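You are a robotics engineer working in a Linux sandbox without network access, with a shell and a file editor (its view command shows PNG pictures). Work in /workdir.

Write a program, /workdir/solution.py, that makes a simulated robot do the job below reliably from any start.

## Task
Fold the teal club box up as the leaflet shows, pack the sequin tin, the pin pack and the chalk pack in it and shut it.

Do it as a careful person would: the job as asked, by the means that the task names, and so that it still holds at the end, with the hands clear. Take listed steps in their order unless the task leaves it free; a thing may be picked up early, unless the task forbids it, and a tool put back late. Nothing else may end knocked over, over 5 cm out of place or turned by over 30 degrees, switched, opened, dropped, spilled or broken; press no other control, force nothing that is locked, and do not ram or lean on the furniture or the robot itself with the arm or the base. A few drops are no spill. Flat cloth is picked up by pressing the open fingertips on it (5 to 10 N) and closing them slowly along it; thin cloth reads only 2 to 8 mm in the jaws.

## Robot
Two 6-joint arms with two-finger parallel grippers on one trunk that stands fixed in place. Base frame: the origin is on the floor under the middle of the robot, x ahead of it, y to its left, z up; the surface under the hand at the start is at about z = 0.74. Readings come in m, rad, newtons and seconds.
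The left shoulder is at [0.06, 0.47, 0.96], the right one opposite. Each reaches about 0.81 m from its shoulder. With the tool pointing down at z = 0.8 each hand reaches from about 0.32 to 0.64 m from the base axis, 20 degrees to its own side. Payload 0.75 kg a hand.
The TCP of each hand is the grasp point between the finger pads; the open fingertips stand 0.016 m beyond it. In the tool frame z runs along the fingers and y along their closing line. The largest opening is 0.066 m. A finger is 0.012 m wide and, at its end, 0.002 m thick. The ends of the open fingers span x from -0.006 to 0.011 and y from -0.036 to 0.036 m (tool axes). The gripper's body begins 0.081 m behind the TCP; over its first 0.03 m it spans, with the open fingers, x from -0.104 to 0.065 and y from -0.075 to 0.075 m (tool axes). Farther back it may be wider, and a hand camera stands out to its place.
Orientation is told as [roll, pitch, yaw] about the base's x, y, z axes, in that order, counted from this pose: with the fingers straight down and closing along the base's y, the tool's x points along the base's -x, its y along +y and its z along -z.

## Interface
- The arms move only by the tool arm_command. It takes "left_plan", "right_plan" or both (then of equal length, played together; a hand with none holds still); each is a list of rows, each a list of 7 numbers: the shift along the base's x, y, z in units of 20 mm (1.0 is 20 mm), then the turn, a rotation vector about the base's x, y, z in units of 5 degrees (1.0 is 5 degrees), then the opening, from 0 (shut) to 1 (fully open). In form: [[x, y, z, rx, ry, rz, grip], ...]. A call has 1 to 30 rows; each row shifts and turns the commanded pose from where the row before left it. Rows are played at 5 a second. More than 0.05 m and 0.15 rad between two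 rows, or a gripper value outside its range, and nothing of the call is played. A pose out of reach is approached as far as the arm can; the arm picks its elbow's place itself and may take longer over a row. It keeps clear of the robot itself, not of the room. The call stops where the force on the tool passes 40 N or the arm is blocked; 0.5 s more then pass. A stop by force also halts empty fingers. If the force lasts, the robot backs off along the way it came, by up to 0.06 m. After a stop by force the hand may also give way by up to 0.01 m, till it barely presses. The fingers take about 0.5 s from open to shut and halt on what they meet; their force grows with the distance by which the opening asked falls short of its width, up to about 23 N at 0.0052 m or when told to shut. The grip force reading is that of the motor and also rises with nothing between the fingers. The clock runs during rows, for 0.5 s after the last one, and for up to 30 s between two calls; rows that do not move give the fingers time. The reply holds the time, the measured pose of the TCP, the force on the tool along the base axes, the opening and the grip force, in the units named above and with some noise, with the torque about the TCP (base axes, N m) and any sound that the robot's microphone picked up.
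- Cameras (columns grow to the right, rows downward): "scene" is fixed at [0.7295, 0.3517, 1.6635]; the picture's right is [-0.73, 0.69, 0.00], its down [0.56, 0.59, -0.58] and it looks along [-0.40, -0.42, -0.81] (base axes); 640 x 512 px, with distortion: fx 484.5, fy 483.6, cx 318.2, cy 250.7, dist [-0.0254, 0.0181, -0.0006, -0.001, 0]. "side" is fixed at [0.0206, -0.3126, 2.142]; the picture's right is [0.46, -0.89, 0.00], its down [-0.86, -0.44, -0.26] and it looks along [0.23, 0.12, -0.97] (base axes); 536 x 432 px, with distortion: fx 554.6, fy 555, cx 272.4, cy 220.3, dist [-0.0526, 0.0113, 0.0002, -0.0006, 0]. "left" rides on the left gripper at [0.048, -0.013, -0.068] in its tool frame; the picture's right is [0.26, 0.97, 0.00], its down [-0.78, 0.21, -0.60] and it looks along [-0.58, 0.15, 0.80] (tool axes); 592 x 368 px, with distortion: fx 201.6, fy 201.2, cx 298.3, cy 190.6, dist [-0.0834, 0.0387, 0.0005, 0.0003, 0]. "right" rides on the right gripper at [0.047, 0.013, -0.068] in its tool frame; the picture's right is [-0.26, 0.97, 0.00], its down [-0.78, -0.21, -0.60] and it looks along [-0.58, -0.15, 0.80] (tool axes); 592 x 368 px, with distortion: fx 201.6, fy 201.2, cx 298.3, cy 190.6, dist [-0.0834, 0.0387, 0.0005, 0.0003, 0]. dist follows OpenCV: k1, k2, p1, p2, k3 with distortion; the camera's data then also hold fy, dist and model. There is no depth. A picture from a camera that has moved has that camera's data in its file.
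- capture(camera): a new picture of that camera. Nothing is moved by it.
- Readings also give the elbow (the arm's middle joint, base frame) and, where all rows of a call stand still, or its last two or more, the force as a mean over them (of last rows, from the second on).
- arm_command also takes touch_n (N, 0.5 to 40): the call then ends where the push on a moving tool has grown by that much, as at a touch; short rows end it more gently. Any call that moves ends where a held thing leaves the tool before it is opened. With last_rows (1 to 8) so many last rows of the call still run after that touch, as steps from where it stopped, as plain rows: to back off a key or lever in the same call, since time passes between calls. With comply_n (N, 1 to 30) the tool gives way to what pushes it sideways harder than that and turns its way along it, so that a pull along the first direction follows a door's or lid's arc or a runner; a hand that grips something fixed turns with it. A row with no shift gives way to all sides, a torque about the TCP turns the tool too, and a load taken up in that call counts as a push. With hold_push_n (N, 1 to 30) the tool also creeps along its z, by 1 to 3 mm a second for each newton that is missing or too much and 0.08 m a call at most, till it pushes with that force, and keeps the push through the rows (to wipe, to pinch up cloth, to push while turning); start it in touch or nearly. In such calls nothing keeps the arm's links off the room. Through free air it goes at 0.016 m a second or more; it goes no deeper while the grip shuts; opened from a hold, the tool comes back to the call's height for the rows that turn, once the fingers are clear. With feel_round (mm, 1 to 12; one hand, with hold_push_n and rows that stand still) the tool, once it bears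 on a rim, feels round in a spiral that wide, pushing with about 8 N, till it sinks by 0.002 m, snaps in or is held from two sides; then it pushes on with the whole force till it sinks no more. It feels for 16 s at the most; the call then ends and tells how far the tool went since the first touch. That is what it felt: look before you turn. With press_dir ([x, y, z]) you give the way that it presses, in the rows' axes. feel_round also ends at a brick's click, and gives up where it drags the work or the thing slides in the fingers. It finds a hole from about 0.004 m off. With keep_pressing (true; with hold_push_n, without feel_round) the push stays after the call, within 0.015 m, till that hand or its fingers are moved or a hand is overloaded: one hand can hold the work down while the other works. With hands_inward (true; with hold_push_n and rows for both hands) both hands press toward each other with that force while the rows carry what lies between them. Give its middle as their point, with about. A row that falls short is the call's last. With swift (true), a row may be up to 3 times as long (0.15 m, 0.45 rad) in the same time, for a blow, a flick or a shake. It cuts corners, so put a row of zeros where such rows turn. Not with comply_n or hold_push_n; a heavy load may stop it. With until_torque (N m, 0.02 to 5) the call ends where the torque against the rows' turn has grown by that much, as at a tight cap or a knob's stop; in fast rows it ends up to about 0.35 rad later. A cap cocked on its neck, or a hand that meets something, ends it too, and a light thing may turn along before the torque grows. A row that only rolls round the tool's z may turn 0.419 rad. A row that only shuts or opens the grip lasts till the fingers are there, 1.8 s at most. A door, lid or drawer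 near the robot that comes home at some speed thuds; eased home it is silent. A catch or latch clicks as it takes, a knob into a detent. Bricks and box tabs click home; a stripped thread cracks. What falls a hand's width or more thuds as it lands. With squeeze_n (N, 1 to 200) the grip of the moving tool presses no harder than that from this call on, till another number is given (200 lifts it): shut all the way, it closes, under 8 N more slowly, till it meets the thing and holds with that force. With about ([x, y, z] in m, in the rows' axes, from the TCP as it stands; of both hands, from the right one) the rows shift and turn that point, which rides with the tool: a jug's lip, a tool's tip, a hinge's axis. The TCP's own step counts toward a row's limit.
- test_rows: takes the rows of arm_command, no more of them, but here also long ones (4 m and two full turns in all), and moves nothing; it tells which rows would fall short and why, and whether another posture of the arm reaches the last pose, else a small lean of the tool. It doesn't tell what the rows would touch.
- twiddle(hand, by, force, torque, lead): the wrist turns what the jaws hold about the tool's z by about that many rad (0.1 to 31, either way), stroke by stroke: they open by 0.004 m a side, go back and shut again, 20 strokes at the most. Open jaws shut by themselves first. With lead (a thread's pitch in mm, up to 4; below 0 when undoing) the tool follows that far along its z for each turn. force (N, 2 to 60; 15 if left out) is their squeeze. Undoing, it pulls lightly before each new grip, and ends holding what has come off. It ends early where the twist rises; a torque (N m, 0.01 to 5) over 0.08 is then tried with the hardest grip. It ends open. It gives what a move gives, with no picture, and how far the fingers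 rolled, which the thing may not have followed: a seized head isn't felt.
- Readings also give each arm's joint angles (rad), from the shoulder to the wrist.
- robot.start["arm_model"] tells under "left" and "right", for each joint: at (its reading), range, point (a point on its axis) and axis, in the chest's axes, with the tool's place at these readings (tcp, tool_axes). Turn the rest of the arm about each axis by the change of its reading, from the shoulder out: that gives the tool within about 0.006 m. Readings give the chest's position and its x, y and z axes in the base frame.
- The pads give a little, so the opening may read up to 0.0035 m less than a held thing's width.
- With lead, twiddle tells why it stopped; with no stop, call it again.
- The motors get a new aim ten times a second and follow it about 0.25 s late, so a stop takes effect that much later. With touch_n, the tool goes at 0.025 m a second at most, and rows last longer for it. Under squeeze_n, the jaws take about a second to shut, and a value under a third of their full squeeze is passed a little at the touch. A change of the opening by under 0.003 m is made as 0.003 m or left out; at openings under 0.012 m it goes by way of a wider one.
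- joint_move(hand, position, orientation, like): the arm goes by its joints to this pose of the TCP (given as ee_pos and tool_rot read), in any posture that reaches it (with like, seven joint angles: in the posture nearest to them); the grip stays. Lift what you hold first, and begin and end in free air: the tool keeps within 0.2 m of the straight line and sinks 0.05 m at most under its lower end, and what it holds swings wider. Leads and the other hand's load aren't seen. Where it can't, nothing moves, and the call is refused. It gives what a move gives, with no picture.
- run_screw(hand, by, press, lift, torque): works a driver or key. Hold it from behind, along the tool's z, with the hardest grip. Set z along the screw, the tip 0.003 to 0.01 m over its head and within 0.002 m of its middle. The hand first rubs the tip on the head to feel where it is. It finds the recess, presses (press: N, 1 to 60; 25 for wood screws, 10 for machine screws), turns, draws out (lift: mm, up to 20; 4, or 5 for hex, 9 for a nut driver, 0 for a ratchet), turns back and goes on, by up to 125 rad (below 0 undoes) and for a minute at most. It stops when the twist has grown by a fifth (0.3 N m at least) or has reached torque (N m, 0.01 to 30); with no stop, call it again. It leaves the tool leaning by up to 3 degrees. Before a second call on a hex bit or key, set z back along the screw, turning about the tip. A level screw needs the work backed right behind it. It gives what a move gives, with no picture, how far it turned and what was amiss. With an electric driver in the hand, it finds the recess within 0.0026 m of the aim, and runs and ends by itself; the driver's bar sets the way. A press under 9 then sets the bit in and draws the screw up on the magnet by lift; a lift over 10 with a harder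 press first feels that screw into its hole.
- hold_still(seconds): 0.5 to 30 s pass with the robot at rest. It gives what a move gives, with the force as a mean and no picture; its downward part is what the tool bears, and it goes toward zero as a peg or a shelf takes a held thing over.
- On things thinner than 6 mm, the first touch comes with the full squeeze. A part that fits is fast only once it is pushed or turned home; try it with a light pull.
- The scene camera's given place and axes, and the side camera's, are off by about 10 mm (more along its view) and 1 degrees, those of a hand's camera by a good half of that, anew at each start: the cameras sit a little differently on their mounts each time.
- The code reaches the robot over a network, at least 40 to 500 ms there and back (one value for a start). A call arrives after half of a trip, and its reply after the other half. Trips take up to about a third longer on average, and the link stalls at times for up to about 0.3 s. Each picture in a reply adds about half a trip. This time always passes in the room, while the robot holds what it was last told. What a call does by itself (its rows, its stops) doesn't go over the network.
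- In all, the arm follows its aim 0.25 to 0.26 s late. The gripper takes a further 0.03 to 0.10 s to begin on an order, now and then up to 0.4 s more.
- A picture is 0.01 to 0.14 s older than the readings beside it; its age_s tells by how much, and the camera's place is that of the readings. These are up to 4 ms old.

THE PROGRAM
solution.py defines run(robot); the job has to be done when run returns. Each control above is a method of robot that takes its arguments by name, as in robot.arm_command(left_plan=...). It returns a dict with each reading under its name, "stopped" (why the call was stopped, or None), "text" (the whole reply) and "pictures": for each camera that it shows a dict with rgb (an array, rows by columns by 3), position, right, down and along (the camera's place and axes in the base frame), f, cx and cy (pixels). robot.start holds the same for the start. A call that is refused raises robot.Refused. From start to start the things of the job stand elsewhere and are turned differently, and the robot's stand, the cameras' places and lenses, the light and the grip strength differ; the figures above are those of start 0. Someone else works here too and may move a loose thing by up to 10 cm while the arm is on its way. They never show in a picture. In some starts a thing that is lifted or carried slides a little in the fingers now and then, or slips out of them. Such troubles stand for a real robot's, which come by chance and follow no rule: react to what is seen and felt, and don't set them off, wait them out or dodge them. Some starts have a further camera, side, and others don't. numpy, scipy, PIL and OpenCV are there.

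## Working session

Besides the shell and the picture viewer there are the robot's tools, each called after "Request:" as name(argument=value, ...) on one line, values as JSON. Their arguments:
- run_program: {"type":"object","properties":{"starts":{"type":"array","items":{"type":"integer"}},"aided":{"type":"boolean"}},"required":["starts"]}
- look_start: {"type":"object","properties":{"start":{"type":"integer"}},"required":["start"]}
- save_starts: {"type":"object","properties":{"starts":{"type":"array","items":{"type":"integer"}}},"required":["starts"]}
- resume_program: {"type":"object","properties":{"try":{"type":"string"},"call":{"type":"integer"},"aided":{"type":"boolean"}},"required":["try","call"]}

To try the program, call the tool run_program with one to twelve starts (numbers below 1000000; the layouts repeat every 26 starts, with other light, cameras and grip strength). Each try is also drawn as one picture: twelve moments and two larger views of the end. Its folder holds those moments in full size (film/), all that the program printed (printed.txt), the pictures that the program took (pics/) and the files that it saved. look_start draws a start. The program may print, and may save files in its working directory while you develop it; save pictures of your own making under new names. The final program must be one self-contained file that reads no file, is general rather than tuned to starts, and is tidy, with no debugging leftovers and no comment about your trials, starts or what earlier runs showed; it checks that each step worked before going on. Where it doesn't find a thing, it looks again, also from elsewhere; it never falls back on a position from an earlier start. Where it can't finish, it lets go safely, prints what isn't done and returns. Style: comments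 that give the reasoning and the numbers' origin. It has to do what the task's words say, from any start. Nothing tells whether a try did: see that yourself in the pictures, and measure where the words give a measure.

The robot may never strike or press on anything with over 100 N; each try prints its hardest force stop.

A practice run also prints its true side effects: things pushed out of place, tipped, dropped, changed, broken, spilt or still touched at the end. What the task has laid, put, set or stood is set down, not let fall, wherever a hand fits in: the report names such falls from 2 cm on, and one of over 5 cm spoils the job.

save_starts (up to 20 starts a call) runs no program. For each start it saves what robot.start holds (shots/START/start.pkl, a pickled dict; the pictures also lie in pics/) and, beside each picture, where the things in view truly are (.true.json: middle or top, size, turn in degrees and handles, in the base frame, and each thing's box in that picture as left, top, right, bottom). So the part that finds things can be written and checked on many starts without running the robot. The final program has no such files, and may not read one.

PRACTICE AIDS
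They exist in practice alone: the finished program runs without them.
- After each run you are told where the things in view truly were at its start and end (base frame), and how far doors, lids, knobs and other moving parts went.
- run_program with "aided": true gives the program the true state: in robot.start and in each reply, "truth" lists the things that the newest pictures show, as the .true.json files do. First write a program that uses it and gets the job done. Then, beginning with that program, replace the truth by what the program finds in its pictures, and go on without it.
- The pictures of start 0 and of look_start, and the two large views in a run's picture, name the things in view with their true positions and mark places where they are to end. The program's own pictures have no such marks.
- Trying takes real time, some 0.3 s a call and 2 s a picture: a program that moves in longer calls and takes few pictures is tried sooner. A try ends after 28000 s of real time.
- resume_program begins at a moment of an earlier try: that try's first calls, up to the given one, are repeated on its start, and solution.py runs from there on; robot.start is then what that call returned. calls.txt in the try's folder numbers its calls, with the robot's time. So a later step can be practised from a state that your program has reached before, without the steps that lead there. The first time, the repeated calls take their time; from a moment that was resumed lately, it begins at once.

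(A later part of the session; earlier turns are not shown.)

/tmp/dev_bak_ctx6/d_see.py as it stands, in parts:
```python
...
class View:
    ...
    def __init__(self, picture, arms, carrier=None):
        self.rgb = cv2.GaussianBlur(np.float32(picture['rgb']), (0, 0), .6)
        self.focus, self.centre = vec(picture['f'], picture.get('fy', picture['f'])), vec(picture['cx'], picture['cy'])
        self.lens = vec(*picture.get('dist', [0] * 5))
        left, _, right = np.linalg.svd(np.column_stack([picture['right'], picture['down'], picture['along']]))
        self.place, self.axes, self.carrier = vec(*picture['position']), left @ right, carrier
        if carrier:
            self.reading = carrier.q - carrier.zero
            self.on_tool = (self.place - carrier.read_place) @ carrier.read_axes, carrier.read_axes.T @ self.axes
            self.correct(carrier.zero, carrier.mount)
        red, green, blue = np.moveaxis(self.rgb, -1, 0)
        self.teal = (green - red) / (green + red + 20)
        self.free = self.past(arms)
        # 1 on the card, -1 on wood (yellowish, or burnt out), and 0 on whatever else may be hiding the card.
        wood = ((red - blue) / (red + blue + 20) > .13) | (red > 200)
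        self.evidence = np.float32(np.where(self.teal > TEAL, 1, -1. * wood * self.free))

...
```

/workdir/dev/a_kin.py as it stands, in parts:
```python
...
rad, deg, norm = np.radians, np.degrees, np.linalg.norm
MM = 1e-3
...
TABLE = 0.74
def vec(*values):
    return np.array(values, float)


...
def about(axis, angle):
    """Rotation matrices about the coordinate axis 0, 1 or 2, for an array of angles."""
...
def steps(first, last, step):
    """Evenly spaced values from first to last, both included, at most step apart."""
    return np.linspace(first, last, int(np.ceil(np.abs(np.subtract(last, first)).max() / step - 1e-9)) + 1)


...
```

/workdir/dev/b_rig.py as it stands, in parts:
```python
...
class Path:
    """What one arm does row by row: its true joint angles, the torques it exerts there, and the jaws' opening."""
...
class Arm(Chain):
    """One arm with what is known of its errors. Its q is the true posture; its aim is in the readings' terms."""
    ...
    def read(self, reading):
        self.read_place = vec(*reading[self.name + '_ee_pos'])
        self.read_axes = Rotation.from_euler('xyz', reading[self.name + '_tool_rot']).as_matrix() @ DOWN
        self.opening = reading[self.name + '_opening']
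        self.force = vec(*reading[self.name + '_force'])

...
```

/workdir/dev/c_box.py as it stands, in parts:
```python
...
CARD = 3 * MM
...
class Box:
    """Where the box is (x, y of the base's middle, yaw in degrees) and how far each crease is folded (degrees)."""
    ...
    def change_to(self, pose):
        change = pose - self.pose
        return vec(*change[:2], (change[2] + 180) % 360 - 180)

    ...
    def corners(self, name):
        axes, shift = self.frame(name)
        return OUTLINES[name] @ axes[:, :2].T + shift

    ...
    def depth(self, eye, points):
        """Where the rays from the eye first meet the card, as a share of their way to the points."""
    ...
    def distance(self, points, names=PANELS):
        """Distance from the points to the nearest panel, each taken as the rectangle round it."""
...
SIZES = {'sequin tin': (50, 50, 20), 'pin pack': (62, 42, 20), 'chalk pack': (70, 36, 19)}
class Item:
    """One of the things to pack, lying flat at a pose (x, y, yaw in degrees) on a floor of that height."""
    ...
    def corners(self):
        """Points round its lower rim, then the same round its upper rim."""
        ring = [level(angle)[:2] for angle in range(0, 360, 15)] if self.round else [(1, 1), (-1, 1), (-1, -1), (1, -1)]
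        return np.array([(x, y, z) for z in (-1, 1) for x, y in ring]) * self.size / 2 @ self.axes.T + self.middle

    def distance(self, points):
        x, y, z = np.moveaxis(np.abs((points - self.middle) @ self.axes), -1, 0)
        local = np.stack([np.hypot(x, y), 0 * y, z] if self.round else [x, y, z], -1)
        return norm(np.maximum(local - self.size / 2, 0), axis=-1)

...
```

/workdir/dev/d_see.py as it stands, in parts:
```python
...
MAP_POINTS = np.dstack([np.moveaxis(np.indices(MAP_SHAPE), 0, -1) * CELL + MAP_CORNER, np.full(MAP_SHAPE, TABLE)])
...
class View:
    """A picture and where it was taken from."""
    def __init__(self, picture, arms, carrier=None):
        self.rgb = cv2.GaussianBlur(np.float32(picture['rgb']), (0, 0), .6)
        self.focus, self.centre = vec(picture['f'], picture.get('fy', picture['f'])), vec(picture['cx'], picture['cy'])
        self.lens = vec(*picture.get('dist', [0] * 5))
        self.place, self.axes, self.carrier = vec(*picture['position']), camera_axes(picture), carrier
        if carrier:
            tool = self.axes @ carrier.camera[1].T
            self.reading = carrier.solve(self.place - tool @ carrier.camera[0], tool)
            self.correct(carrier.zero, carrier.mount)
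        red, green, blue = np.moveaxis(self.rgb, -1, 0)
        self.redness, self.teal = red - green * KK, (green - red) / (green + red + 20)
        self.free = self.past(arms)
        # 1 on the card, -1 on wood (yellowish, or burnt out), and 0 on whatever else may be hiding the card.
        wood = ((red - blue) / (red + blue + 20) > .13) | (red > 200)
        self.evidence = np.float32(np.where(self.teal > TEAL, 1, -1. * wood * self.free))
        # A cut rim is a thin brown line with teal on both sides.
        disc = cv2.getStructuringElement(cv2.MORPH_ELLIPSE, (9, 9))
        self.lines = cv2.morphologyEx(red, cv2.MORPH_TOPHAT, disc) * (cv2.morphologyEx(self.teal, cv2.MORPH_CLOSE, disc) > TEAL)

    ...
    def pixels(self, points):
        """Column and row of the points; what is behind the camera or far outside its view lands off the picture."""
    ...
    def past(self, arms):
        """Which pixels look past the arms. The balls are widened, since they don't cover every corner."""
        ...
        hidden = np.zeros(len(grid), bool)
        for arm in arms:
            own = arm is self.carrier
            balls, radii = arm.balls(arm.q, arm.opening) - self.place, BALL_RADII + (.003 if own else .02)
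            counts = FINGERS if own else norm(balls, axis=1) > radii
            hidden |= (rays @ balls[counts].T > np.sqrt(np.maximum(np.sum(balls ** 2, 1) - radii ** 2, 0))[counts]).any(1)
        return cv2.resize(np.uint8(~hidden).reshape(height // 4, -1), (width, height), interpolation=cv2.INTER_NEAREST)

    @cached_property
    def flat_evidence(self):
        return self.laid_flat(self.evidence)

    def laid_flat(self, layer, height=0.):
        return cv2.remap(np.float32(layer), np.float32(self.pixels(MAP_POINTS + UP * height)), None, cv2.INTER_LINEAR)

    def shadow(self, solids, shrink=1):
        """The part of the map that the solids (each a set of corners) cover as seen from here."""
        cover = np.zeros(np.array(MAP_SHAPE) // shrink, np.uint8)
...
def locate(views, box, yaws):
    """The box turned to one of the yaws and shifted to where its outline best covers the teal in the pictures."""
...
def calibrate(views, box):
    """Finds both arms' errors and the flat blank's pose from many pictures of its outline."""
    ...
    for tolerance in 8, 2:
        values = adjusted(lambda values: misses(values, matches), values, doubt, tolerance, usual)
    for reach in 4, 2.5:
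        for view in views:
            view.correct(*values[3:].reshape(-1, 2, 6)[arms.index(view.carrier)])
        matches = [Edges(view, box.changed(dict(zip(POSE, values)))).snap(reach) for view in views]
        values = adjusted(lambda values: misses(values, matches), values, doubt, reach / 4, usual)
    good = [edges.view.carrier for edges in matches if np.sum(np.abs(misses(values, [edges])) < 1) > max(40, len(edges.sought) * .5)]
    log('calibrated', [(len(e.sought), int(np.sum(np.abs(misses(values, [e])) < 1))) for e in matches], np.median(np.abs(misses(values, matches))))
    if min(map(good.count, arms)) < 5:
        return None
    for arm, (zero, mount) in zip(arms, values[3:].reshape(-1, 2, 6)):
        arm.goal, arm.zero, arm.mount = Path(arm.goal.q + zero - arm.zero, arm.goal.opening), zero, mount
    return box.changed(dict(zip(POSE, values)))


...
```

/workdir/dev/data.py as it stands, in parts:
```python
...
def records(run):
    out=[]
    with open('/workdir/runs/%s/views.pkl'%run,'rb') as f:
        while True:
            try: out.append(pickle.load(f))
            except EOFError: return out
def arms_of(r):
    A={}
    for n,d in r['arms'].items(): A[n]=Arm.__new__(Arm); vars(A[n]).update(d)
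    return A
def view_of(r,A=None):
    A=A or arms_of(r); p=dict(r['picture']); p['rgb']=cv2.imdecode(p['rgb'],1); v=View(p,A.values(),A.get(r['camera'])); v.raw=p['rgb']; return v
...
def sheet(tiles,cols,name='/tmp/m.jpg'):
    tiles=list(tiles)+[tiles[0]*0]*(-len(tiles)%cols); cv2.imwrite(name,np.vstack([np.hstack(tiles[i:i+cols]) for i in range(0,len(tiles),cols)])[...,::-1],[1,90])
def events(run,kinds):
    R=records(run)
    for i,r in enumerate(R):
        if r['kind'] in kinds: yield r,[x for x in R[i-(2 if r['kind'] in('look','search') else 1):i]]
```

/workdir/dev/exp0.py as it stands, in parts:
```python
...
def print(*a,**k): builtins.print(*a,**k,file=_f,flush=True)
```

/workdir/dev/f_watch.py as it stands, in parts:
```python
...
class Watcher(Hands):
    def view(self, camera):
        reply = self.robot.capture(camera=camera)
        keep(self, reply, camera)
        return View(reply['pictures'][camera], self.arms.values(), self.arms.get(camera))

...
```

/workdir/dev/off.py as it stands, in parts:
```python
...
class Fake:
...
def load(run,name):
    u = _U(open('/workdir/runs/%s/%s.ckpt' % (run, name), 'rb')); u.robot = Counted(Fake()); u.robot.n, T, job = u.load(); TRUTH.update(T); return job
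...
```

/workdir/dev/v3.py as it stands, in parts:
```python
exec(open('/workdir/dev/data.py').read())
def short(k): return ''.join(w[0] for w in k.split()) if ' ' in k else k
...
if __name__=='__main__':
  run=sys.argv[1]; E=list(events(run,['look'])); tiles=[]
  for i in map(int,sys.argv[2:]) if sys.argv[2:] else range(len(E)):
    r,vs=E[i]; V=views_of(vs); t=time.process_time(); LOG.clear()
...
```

```bash
cd /workdir/dev; sed -i '/^KK = /d; s/red - green \* KK/red - green/' d_see.py; cat > v5.py <<'E'
exec(open('/workdir/dev/data.py').read())
def log(*a):
    if a[0]=='calibrated': print(a[2], min(b/a for a,b in a[1]))
for run in sys.argv[1:]:
    R=[r for r in records(run) if r['kind']=='view' and r['box'] is None]; A=arms_of(R[0])
    for a in A.values(): a.goal=Path(a.q,0.)
    V=[]
    for r in R:
        for n,a in A.items(): a.read_place,a.read_axes,a.opening=(r['arms'][n][k] for k in('read_place','read_axes','opening'))
        V.append(view_of(r,A))
    blank=locate([v for v in V if not v.carrier],Box({'x': .42, 'y': -.05, 'yaw': 0}), range(-180, 180, 5)); t=time.process_time()
    b=calibrate([v for v in V if v.carrier],blank); r=next(events(run,['look']))
    print(run,Box(r[0]['true']).change_to(b.pose)*[1e3,1e3,1],time.process_time()-t)
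    for n,a in A.items(): o=arms_of(r[1][0])[n]; print(deg(a.zero),a.mount[:3]*1e3,deg(a.mount[3:]),'|',deg(o.zero),o.mount[:3]*1e3,deg(o.mount[3:]))
E
python3 v5.py 061_start{23,9,0}; cat > v6.py <<'E'
exec(open('/workdir/dev/data.py').read())
import json,glob
rows=[]
for n in range(26):
    S=Fake(n).start; row=[]
    for cam in ('scene','side'):
        for name in SIZES:
            t=np.zeros((72,72,3),np.uint8)
            if cam in S['pictures']:
                T={t['name']:t for t in json.load(open(glob.glob('/workdir/shots/%d/pics/*%s*.true.json'%(n,cam))[0]))['things']}
                if name in T:
                    box=[v for k,v in T[name].items() if 'box' in k][0]; t=cv2.resize(cv2.getRectSubPix(S['pictures'][cam]['rgb'],(48,48),((box[0]+box[2])/2,(box[1]+box[3])/2)),(72,72),interpolation=cv2.INTER_CUBIC)
            row.append(t)
    rows.append(np.hstack(row))
sheet(rows,3)
E
python3 v6.py
```

```text
0.13915893272667315 0.7570093457943925
061_start23 [-0.9  3.2  0.3] 6.526754842000001
[-0.   0.   0.1 -1.4  1.2  4. ] [-3.3  5.2  0.1] [-0.5  0.4 -0.2] | [-0.1  0.   0.1 -1.4  1.2  4. ] [-3.4  5.1  0.4] [-0.5  0.4 -0.2]
[-0.7 -0.3  0.3  3.   0.  -0.8] [ 2.7  1.2 -3. ] [-0.5 -0.2 -0. ] | [-0.7 -0.3  0.1  3.   0.  -0.8] [ 2.6  1.1 -1.6] [-0.5 -0.3 -0. ]
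0.37436301609198386 0.7214285714285714
061_start9 [-2.  -0.4 -0.4] 6.261092074999999
[ 1.   0.5 -0.6 -1.9 -0.1  0.2] [-2.6  3.4  4.3] [-0.1  0.3 -0. ] | [ 1.   0.5 -0.6 -1.9 -0.   0.2] [-1.9  3.5  4.6] [-0.1  0.2 -0. ]
[-2.1 -0.2  0.1  4.5  1.8 -2.8] [ 1.3  3.1 -2.6] [ 0.1 -0.3 -0.1] | [-2.2 -0.2  0.   4.5  1.8 -2.8] [ 1.2  2.8 -2.3] [ 0.1 -0.3 -0.1]
0.35142617634436507 0.5048543689320388
061_start0 [1.8 3.2 0.9] 6.076536801
[-1.7 -0.2  0.1  2.6  2.4  1.2] [-2.3  5.7  3.5] [ 0.4  0.5 -0.1] | [-1.6 -0.2  0.1  2.5  2.4  1.2] [-2.1  5.6  3.9] [ 0.4  0.5 -0.1]
[ 0.7 -0.   0.3 -0.5 -2.1 -2.8] [-8.6 -2.2  5.1] [-0.4  0.1 -0.1] | [ 0.6 -0.   0.3 -0.5 -2.2 -2.8] [-8.5 -2.2  5.4] [-0.4  0.2 -0.1]Traceback (most recent call last):
  File "/workdir/dev/v6.py", line 12, in <module>
    box=[v for k,v in T[name].items() if 'box' in k][0]; t=cv2.resize(cv2.getRectSubPix(S['pictures'][cam]['rgb'],(48,48),((box[0]+box[2])/2,(box[1]+box[3])/2)),(72,72),interpolation=cv2.INTER_CUBIC)
        ~~~~~~~~~~~~~~~~~~~~~~~~~~~~~~~~~~~~~~~~~~~~^^^
IndexError: list index out of range
```

View /tmp/m.jpg

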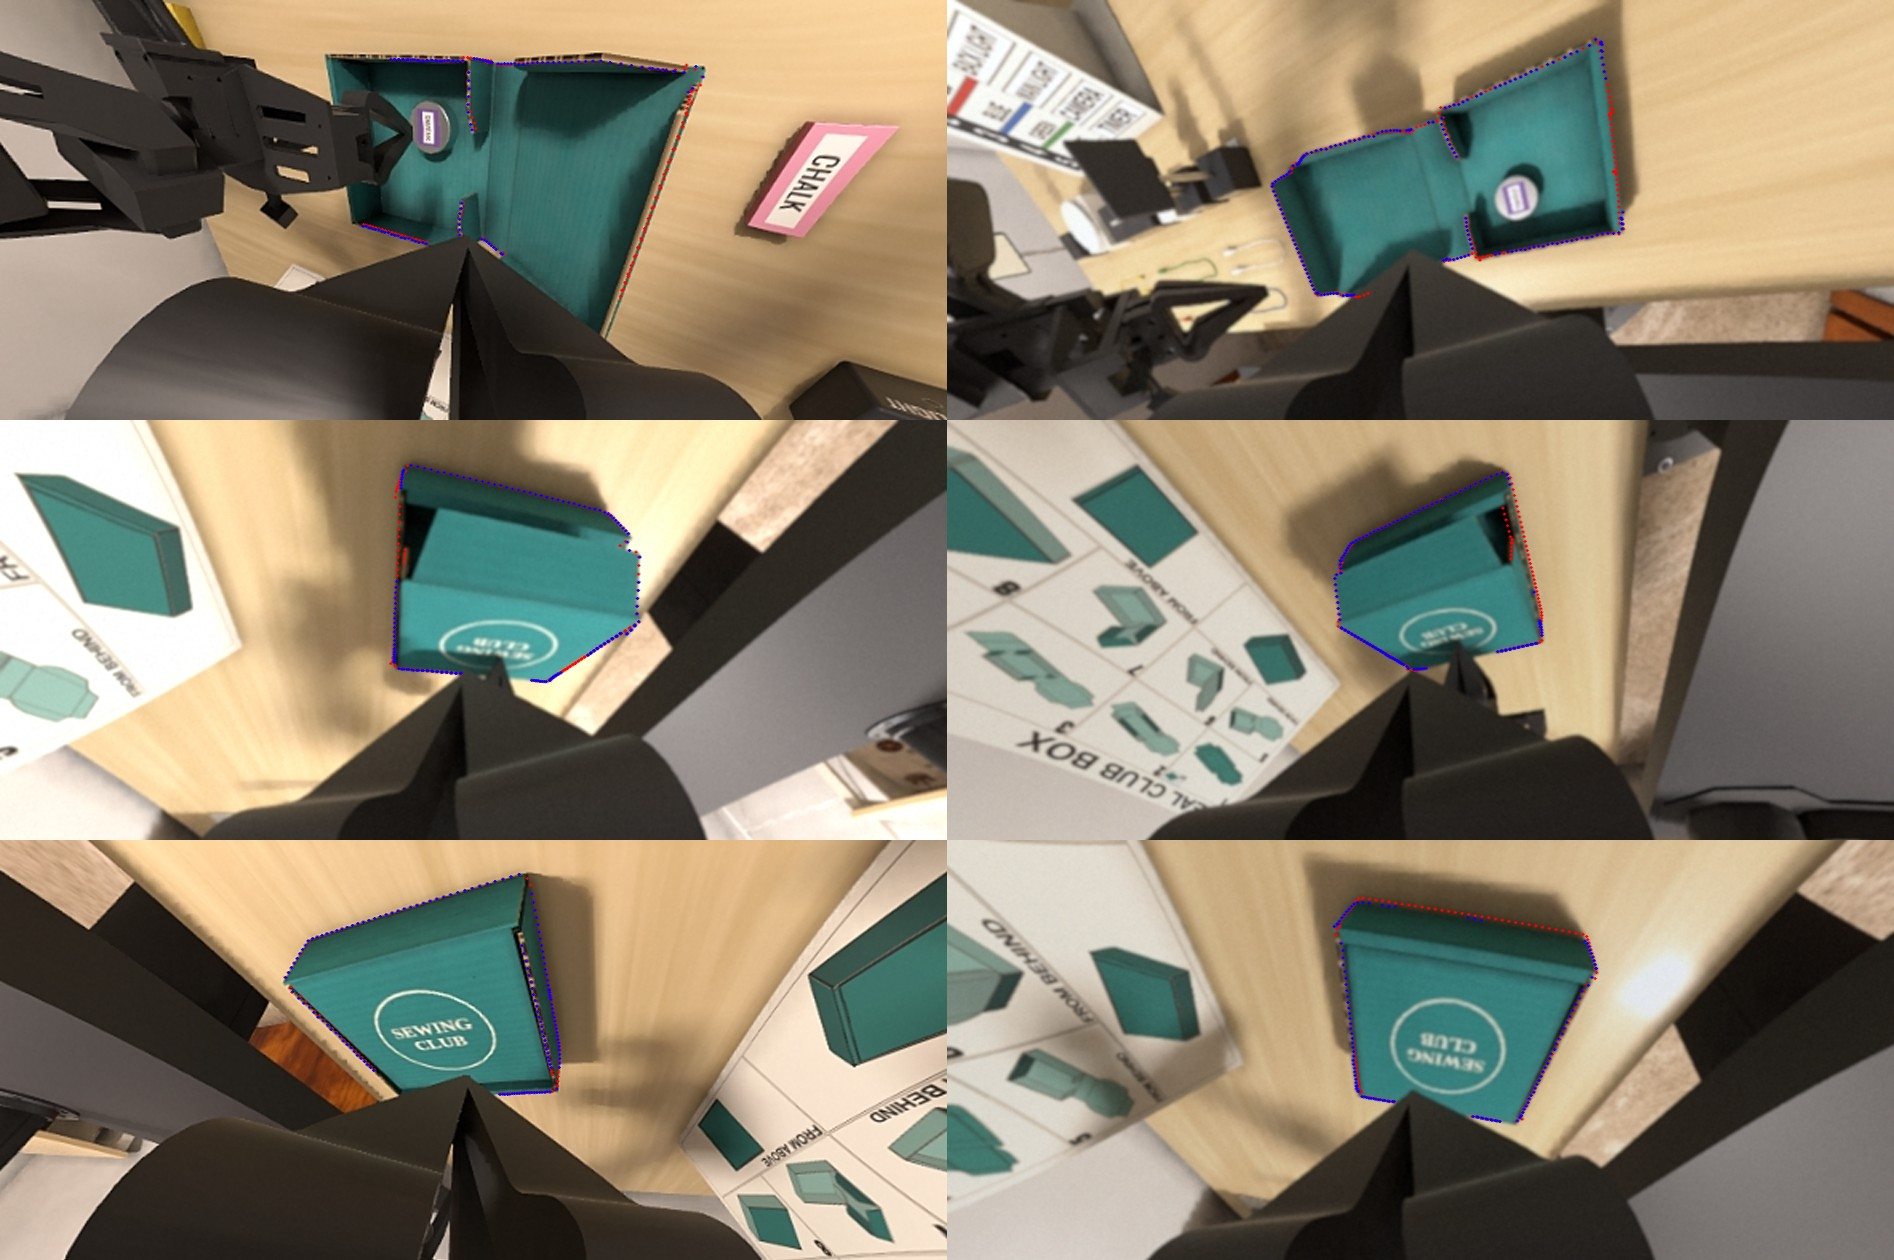

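```bash
cd /workdir/dev; grep -h calibrated ../runs/061_start{23,9,0}/out.txt | awk '{print $NF}'; python3 - <<'E'
import json,glob
T=json.load(open(glob.glob('/workdir/shots/0/pics/*scene*.true.json')[0]))['things']
print([t for t in T if t['name']=='sequin tin']); print([t['name'] for t in T if 'teal' not in t['name']])
E
```

```text
0.21
0.28
0.35
[{'name': 'sequin tin', 'centre': [0.389, -0.507, 0.75], 'size': [0.05, 0.05, 0.02], 'yaw': 45.0, 'tilt': 0, 'foot_top_z': [0.74, 0.76], 'box': [165, 173, 186, 193]}]
['sequin tin', 'pin pack', 'chalk pack']
```

```bash
cd /workdir/dev; sed -i "s/if name in T:/if 'box' in T.get(name,{}):/" v6.py; python3 v6.py
```

```text
(no output)
```

View /tmp/m.jpg

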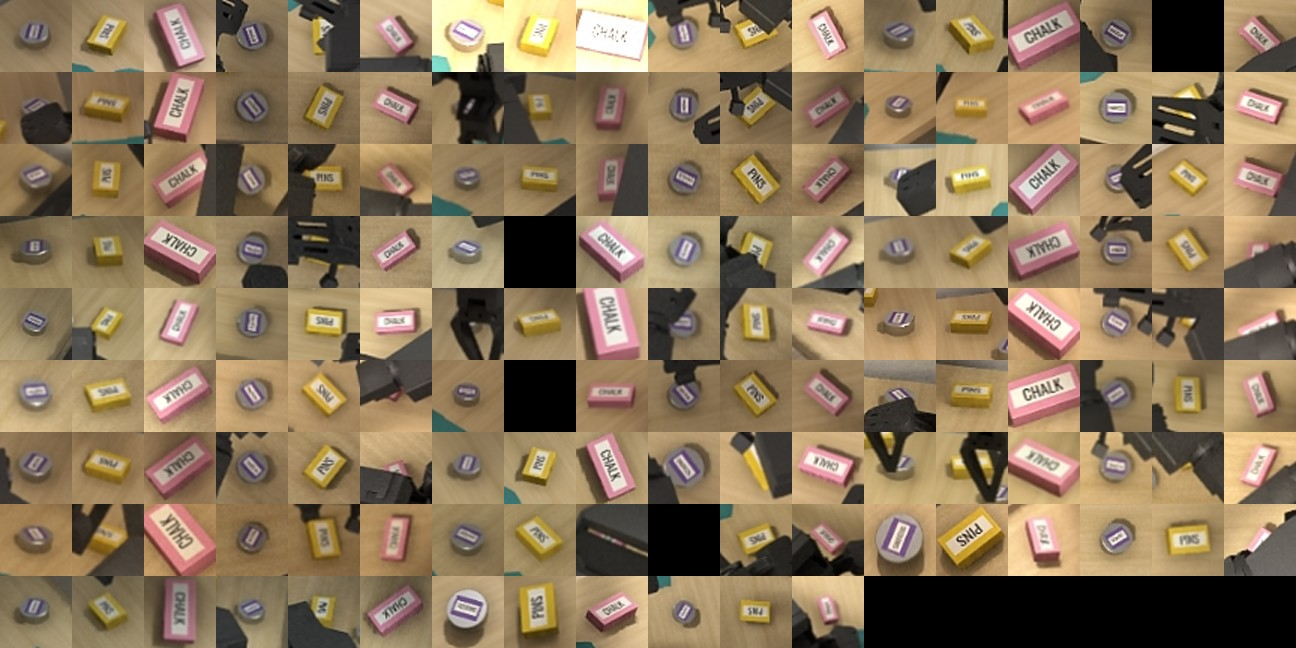

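```bash
cd /workdir/dev; cat > v7.py <<'E'
exec(open('/workdir/dev/data.py').read())
out=[]
for n in range(26):
    S=Fake(n).start
    for cam in ('left','right'):
        p=S['pictures'][cam]['rgb'].astype(float).reshape(-1,3); w=p[(p[:,0]>p[:,2]*1.2)&(p[:,0]>100)]
        out.append((np.percentile(w[:,1],85),n,cam,np.percentile(w,85,axis=0)))
out.sort(key=lambda o:o[0]); print(*[o[1:] for o in out[:3]+out[-8:]])
tiles=[cv2.resize(Fake(o[1]).start['pictures'][o[2]]['rgb'],None,fx=.66,fy=.66) for o in out[-4:]]
T=[]
for run in ('061_start9','061_start23','061_start0'):
    for r,vs in events(run,['sight']):
        v=view_of(vs[0]); t=[t for t in vs[0]['truth'] if t['name']==r['name']]
        if not t: continue
        t=t[0]; g=np.moveaxis(np.indices((156,156)),0,-1)*.6*MM-.0465; P=np.dstack([g@about(2,rad(t['yaw']))[:2,:2].T+t['centre'][:2],np.full((156,156),t['foot_top_z'][1])])
        T.append(cv2.remap(v.raw,np.float32(v.pixels(P)),None,cv2.INTER_CUBIC))
T=T[:20]+[T[0]*0]*(20-len(T)); a=np.hstack(tiles); b=np.vstack([np.hstack(T[:10]),np.hstack(T[10:])]); cv2.imwrite('/tmp/m.jpg',np.vstack([a[:,:1560],b])[...,::-1])
E
python3 v7.py
```

```text
(11, 'left', array([177., 151., 110.])) (4, 'right', array([176., 152., 110.])) (7, 'right', array([172., 152., 111.])) (8, 'left', array([241., 206., 158.])) (25, 'left', array([240., 206., 159.])) (10, 'right', array([240., 208., 157.])) (1, 'right', array([235., 211., 170.])) (13, 'left', array([238., 212., 165.])) (25, 'right', array([246., 212., 164.])) (1, 'left', array([246., 222., 166.])) (20, 'left', array([255., 231., 191.]))
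```

View /tmp/m.jpg

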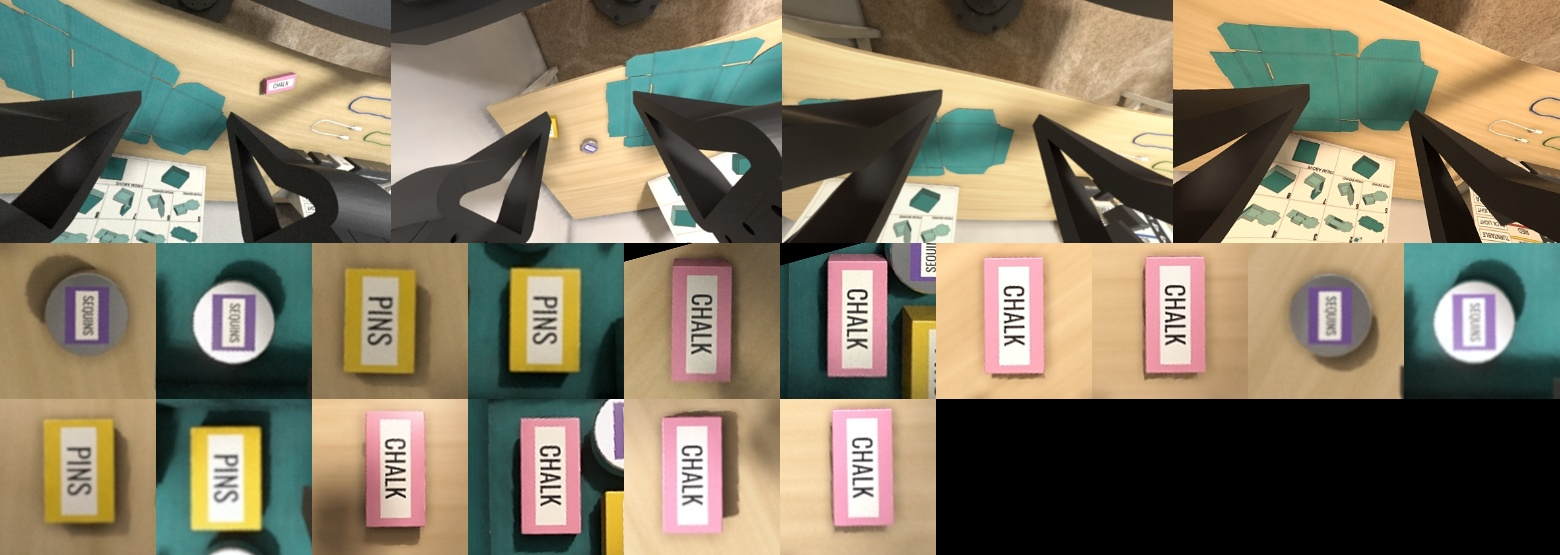

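```bash
cd /workdir/dev; cat >> d_see.py <<'E'


# Each item's top has a white label in a coloured frame. Measured from pictures: the sizes of both (mm), the frame's
# range of hue (degrees) and its least saturation. The wood's hue is 30 to 45 and its saturation under 0.55.
LOOKS = {'sequin tin': ((35, 26), (30, 13), (245, 300), .17), 'pin pack': ((62, 42), (53, 21), (36, 66), .62),
         'chalk pack': ((70, 36), (59, 20), (305, 360), .12)}
REACHABLE = (MAP_POINTS[..., 0] < .66) & (MAP_POINTS[..., 1] < .56)


def square(half, cell):
    """The x, y of a square grid's points."""
    return np.moveaxis(np.mgrid[-half:half + 1, -half:half + 1], 0, -1) * cell


def pattern(name, yaw, cell):
    """Weights that sum to 1 over an item's coloured frame and to -0.5 both over its label and round it."""
    frame, label = (vec(*size) * MM for size in LOOKS[name][:2])
    local = np.abs(square(round(.048 / cell), cell) @ about(2, rad(yaw))[:2, :2])
    wide, frame, label = (np.clip((size / 2 - local).min(-1) / cell + .5, 0, 1) for size in (frame + .016, frame, label))
    return np.float32(sum(weight * part / part.sum() for weight, part in ((1, frame - label), (-.5, label), (-.5, wide - frame))))


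def best_match(name, coloured, points, yaws, where=1):
    """How well, where and how turned an item's pattern best fits a map of its colour, which was taken at the points."""
    fits = np.array([cv2.filter2D(coloured, -1, pattern(name, yaw, norm(points[0, 1] - points[0, 0]))) * where for yaw in yaws])
    turn, row, column = np.unravel_index(fits.argmax(), fits.shape)
    return fits.max(), (*points[row, column, :2], yaws[turn])


def spot(view, name, box):
    """How well the best match for an item in a picture fits (1 at most), and the item there."""
    (low, high), pale = LOOKS[name][2:]
    hue, saturation, brightness = np.moveaxis(view.hsv, -1, 0)
    coloured, height = np.float32((low < hue) & (hue < high) & (saturation > pale) & (brightness > 50)), SIZES[name][2] * MM
    flat = view.laid_flat(coloured, height)
    if flat.sum() < 30:
        return 0, None
    _, (x, y, yaw) = best_match(name, flat, MAP_POINTS, steps(0, 165, 15), REACHABLE)
    floor = TABLE + CARD * (box.distance(vec(x, y, TABLE + CARD)) < .002)
    points = np.dstack([square(60, MM) + (x, y), np.full((121, 121), floor + height)])
    flat = cv2.remap(coloured, np.float32(view.pixels(points)), None, cv2.INTER_LINEAR)
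    fit, pose = best_match(name, flat, points, yaw + steps(-14, 14, 1), np.abs(square(60, 1)).max(-1) < 12)
    return fit, Item(name, pose, floor)
E
python3 - <<'E'
s=open('d_see.py').read()
s=s.replace('''        self.free = self.past(arms)
''','''        self.hsv, self.free = cv2.cvtColor(self.rgb, cv2.COLOR_RGB2HSV), self.past(arms)
''')
s=s.replace('''    @cached_property
    def flat_evidence(self):''','''    def shows(self, points, box):
        """Whether nothing that is known of hides any of the points."""
        return (map_coordinates(self.free, self.pixels(points).T[::-1], order=0).all()
                and box.depth(self.place, points).min() > 1)

    def bare(self):
        """The part of the map where plain wood is seen."""
        hue, saturation, _ = np.moveaxis(self.hsv, -1, 0)
        return self.laid_flat((18 < hue) & (hue < 52) & (.17 < saturation) & (saturation < .62)) > .5

    @cached_property
    def flat_evidence(self):''')
open('d_see.py','w').write(s)
E
cat > v8.py <<'E'
exec(open('/workdir/dev/data.py').read())
for run in sys.argv[1:]:
    S={n:[] for n in SIZES}; T={}; t0=time.process_time(); k=0
    R=[r for r in records(run) if r['kind']=='view' and r['box'] and r['camera'] in('left','right')]
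    for r in R[::2]:
        v=view_of(r); B=Box(r['box']); T.update({t['name']:t for t in r['truth'] or []}); k+=1
        if any(a['load'] is not None for a in r['arms'].values()): continue
        for n in SIZES:
            f,it=spot(v,n,B)
            if n not in T: continue
            t=T[n]; true=Item(n,(*t['centre'][:2],t['yaw']),t['foot_top_z'][0]); top=true.corners()[len(true.corners())//2:]
            S[n].append((r['n'],f,*((it.pose-true.pose)[:2]*1e3 if it else (999,999)),((it.pose[2]-true.pose[2]+90)%180-90) if it else 0,v.shows(top,B),norm(v.place-true.middle)))
    print(run,(time.process_time()-t0)/k)
    for n,a in S.items():
        a=np.array(a); ok=np.hypot(a[:,2],a[:,3])<15; g=a[ok&(a[:,1]>.35)]
        print(' ',n,len(g),'mean',g[:,2:5].mean(0),'std',g[:,2:5].std(0),'false',(np.sort(a[~ok,1])[-4:]*100).round(),a[~ok][a[~ok,1].argmax(),0],'shown',[(int(x[0]),int(x[1]*100),int(x[6]*100)) for x in sorted(a[a[:,5]>0].tolist(),key=lambda x:x[1])[:5]])
E
python3 v8.py 061_start{23,9,0}
```

```text
061_start23 0.47721321795744676
  sequin tin 15 mean [1.9 4.  1.1] std [2.6 1.  1.7] false [0. 0. 0. 0.] 41.0 shown [(332, 0, 52), (299, 25, 52), (268, 37, 56), (149, 43, 53), (83, 46, 50)]
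  pin pack 8 mean [1.6 7.  0. ] std [2.7 3.1 1. ] false [24. 32. 37. 50.] 41.0 shown [(457, 21, 42), (41, 50, 55), (101, 58, 62), (410, 88, 9)]
  chalk pack 19 mean [-3.8  1.8  1.1] std [1.3 1.5 1.3] false [17. 17. 19. 19.] 132.0 shown [(83, 29, 54), (149, 35, 56), (178, 38, 54), (299, 41, 57), (207, 41, 54)]
061_start9 0.36516125771698105
  sequin tin 6 mean [-2.2 -0.8 -1.5] std [1.7 0.4 1.1] false [0. 0. 0. 0.] 49.0 shown [(109, 0, 80), (224, 0, 75), (296, 0, 62), (335, 0, 61), (363, 0, 62)]
  pin pack 5 mean [-3.2  1.2 -0.6] std [3.5 3.7 0.5] false [31. 34. 34. 42.] 348.0 shown [(109, 28, 69), (77, 29, 68), (195, 31, 70), (313, 33, 70), (139, 42, 67)]
  chalk pack 6 mean [-1.  -2.3 -0.3] std [1.6 2.4 0.7] false [20. 21. 24. 28.] 60.0 shown [(212, 15, 65), (109, 28, 50), (126, 28, 54), (195, 29, 52), (77, 29, 49)]
061_start0 0.4390467282142858
  sequin tin 1 mean [8. 4. 2.] std [0. 0. 0.] false [0. 0. 0. 0.] 42.0 shown [(94, 0, 70), (141, 0, 57), (161, 0, 72), (189, 0, 72), (216, 0, 72)]
  pin pack 0 mean [nan nan nan] std [nan nan nan] false [ 0.  8. 25. 29.] 141.0 shown [(189, 29, 57), (141, 29, 43), (334, 29, 55), (161, 29, 57), (244, 29, 57)]
  chalk pack 13 mean [-4.8  2.5  0.8] std [0.4 0.9 1. ] false [37. 38. 42. 52.] 322.0 shown [(261, 27, 56), (434, 34, 54), (405, 36, 54), (351, 41, 53), (322, 51, 54)]/workdir/dev/v8.py:16: RuntimeWarning: Mean of empty slice.
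  print(' ',n,len(g),'mean',g[:,2:5].mean(0),'std',g[:,2:5].std(0),'false',(np.sort(a[~ok,1])[-4:]*100).round(),a[~ok][a[~ok,1].argmax(),0],'shown',[(int(x[0]),int(x[1]*100),int(x[6]*100)) for x in sorted(a[a[:,5]>0].tolist(),key=lambda x:x[1])[:5]])
numpy/_core/_methods.py:136: RuntimeWarning: invalid value encountered in divide
  ret = um.true_divide(
numpy/_core/_methods.py:222: RuntimeWarning: Degrees of freedom <= 0 for slice
  ret = _var(a, axis=axis, dtype=dtype, out=out, ddof=ddof,
numpy/_core/_methods.py:180: RuntimeWarning: invalid value encountered in divide
  arrmean = um.true_divide(arrmean, div, out=arrmean,
numpy/_core/_methods.py:211: RuntimeWarning: invalid value encountered in divide
  ret = um.true_divide(
```

```bash
cd /workdir/dev; python3 - <<'E'
s=open('d_see.py').read()
s=s.replace("steps(0, 165, 15), REACHABLE)","steps(0, 165, 15), REACHABLE & view.resolves(MAP_POINTS))")
s=s.replace('''    def shows(self, points, box):
        """Whether nothing that is known of hides any of the points."""
        return (map_coordinates(self.free, self.pixels(points).T[::-1], order=0).all()
                and box.depth(self.place, points).min() > 1)
''','''    def resolves(self, points):
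        """Which points of the table are seen closely enough to tell an item: 10 mm make 3 pixels or more on them."""
        rays = points - self.place
        return self.focus[0] * -rays[..., 2] / np.sum(rays ** 2, -1) > 300

    def shows(self, points, box):
        """Whether all the points are seen, closely and past everything that is known of."""
        return (map_coordinates(self.free, self.pixels(points).T[::-1], order=0).all() and self.resolves(points).all()
                and box.depth(self.place, points).min() > 1)
''')
open('d_see.py','w').write(s)
s=open('v8.py').read()
s=s.replace("            S[n].append(","""            bad=it and f>.3 and norm((it.pose-true.pose)[:2])>.012; low=f<.5 and v.shows(top,B)
            if bad or low:
                c=v.pixels((it if bad else true).middle); im=cv2.resize(cv2.getRectSubPix(v.raw,(70,70),tuple(map(float,c))),(175,175),interpolation=cv2.INTER_CUBIC); cv2.putText(im,'%s %s %.2f'%(n[:3],'BAD' if bad else 'low',f),(2,14),0,.5,(255,0,0),1); tiles.append(im)
            S[n].append(""").replace("for run in","tiles=[]\nfor run in").replace("R[::2]","R").replace("    for n,a in S.items():","    for n,a in {}.items():")+"sheet(tiles[:36],9)\n"
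open('v8.py','w').write(s)
E
python3 v8.py 061_start{23,9,0}
```

```text
061_start23 0.4808357925638298
061_start9 0.39396541560000004
061_start0 0.46488786822619044
```

View /tmp/m.jpg

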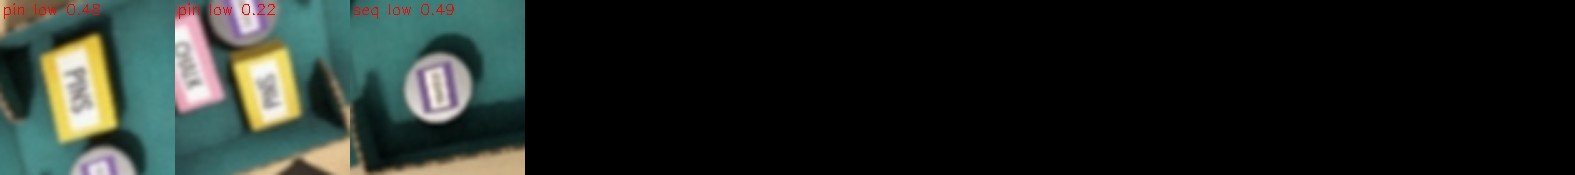

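```bash
cd /workdir/dev; cat > v9.py <<'E'
exec(open('/workdir/dev/data.py').read())
import json,glob
W=[];C={n:[] for n in SIZES}
for n in range(26):
    S=Fake(n).start; A={k:Arm(k,S) for k in('left','right')}
    for cam,p in S['pictures'].items():
        v=View(p,A.values(),A.get(cam)); h=v.hsv[(v.hsv[...,0]>15)&(v.hsv[...,0]<60)&(v.hsv[...,2]>90)&(v.hsv[...,1]>.15)&(v.laid_flat is not None)]
        m=np.dstack([v.laid_flat(v.hsv[...,i]) for i in range(3)])[150:260,100:560].reshape(-1,3); m=m[(m[:,0]>15)&(m[:,0]<60)&(m[:,2]>70)&(m[:,1]>.15)]
        if len(m)>3000: W.append([np.median(m[:,0]),np.median(m[:,1])*100,np.percentile(m[:,1],90)*100])
        for t in json.load(open(glob.glob('/workdir/shots/%d/pics/*%s*.true.json'%(n,cam))[0]))['things']:
            if t['name'] in SIZES and 'box' in t:
                l,u,r,b=t['box']; x=v.hsv[max(u,0):b,max(l,0):r].reshape(-1,3); lo,hi={'s':(225,320),'p':(30,70),'c':(290,375)}[t['name'][0]]; x[:,0]+=360*(x[:,0]<15)
                x=x[(x[:,0]>lo)&(x[:,0]<hi)&(x[:,2]>70)&(x[:,1]>(.55 if lo==30 else .1))]
                if len(x)>25: C[t['name']].append([np.median(x[:,0]),np.percentile(x[:,1],70)*100])
print('wood',np.percentile(W,[0,5,50,95,100],axis=0).T)
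for n,c in C.items(): print(n,len(c),np.percentile(c,[0,5,50,95,100],axis=0).T)
E
python3 v9.py
```

```text
wood [[31.7 33.5 36.8 41.4 50. ]
 [28.6 32.2 39.2 45.3 49.6]
 [31.8 36.1 41.8 47.8 53.2]]
sequin tin 64 [[257.2 266.  287.2 306.  309.8]
 [ 16.   18.2  24.5  34.2  37.6]]
pin pack 80 [[38.9 40.9 44.3 47.8 49.1]
 [58.1 64.9 72.1 78.4 80.9]]
chalk pack 72 [[342.  347.5 358.1 366.1 371.4]
 [ 20.6  28.5  36.2  43.7  51.7]]
```

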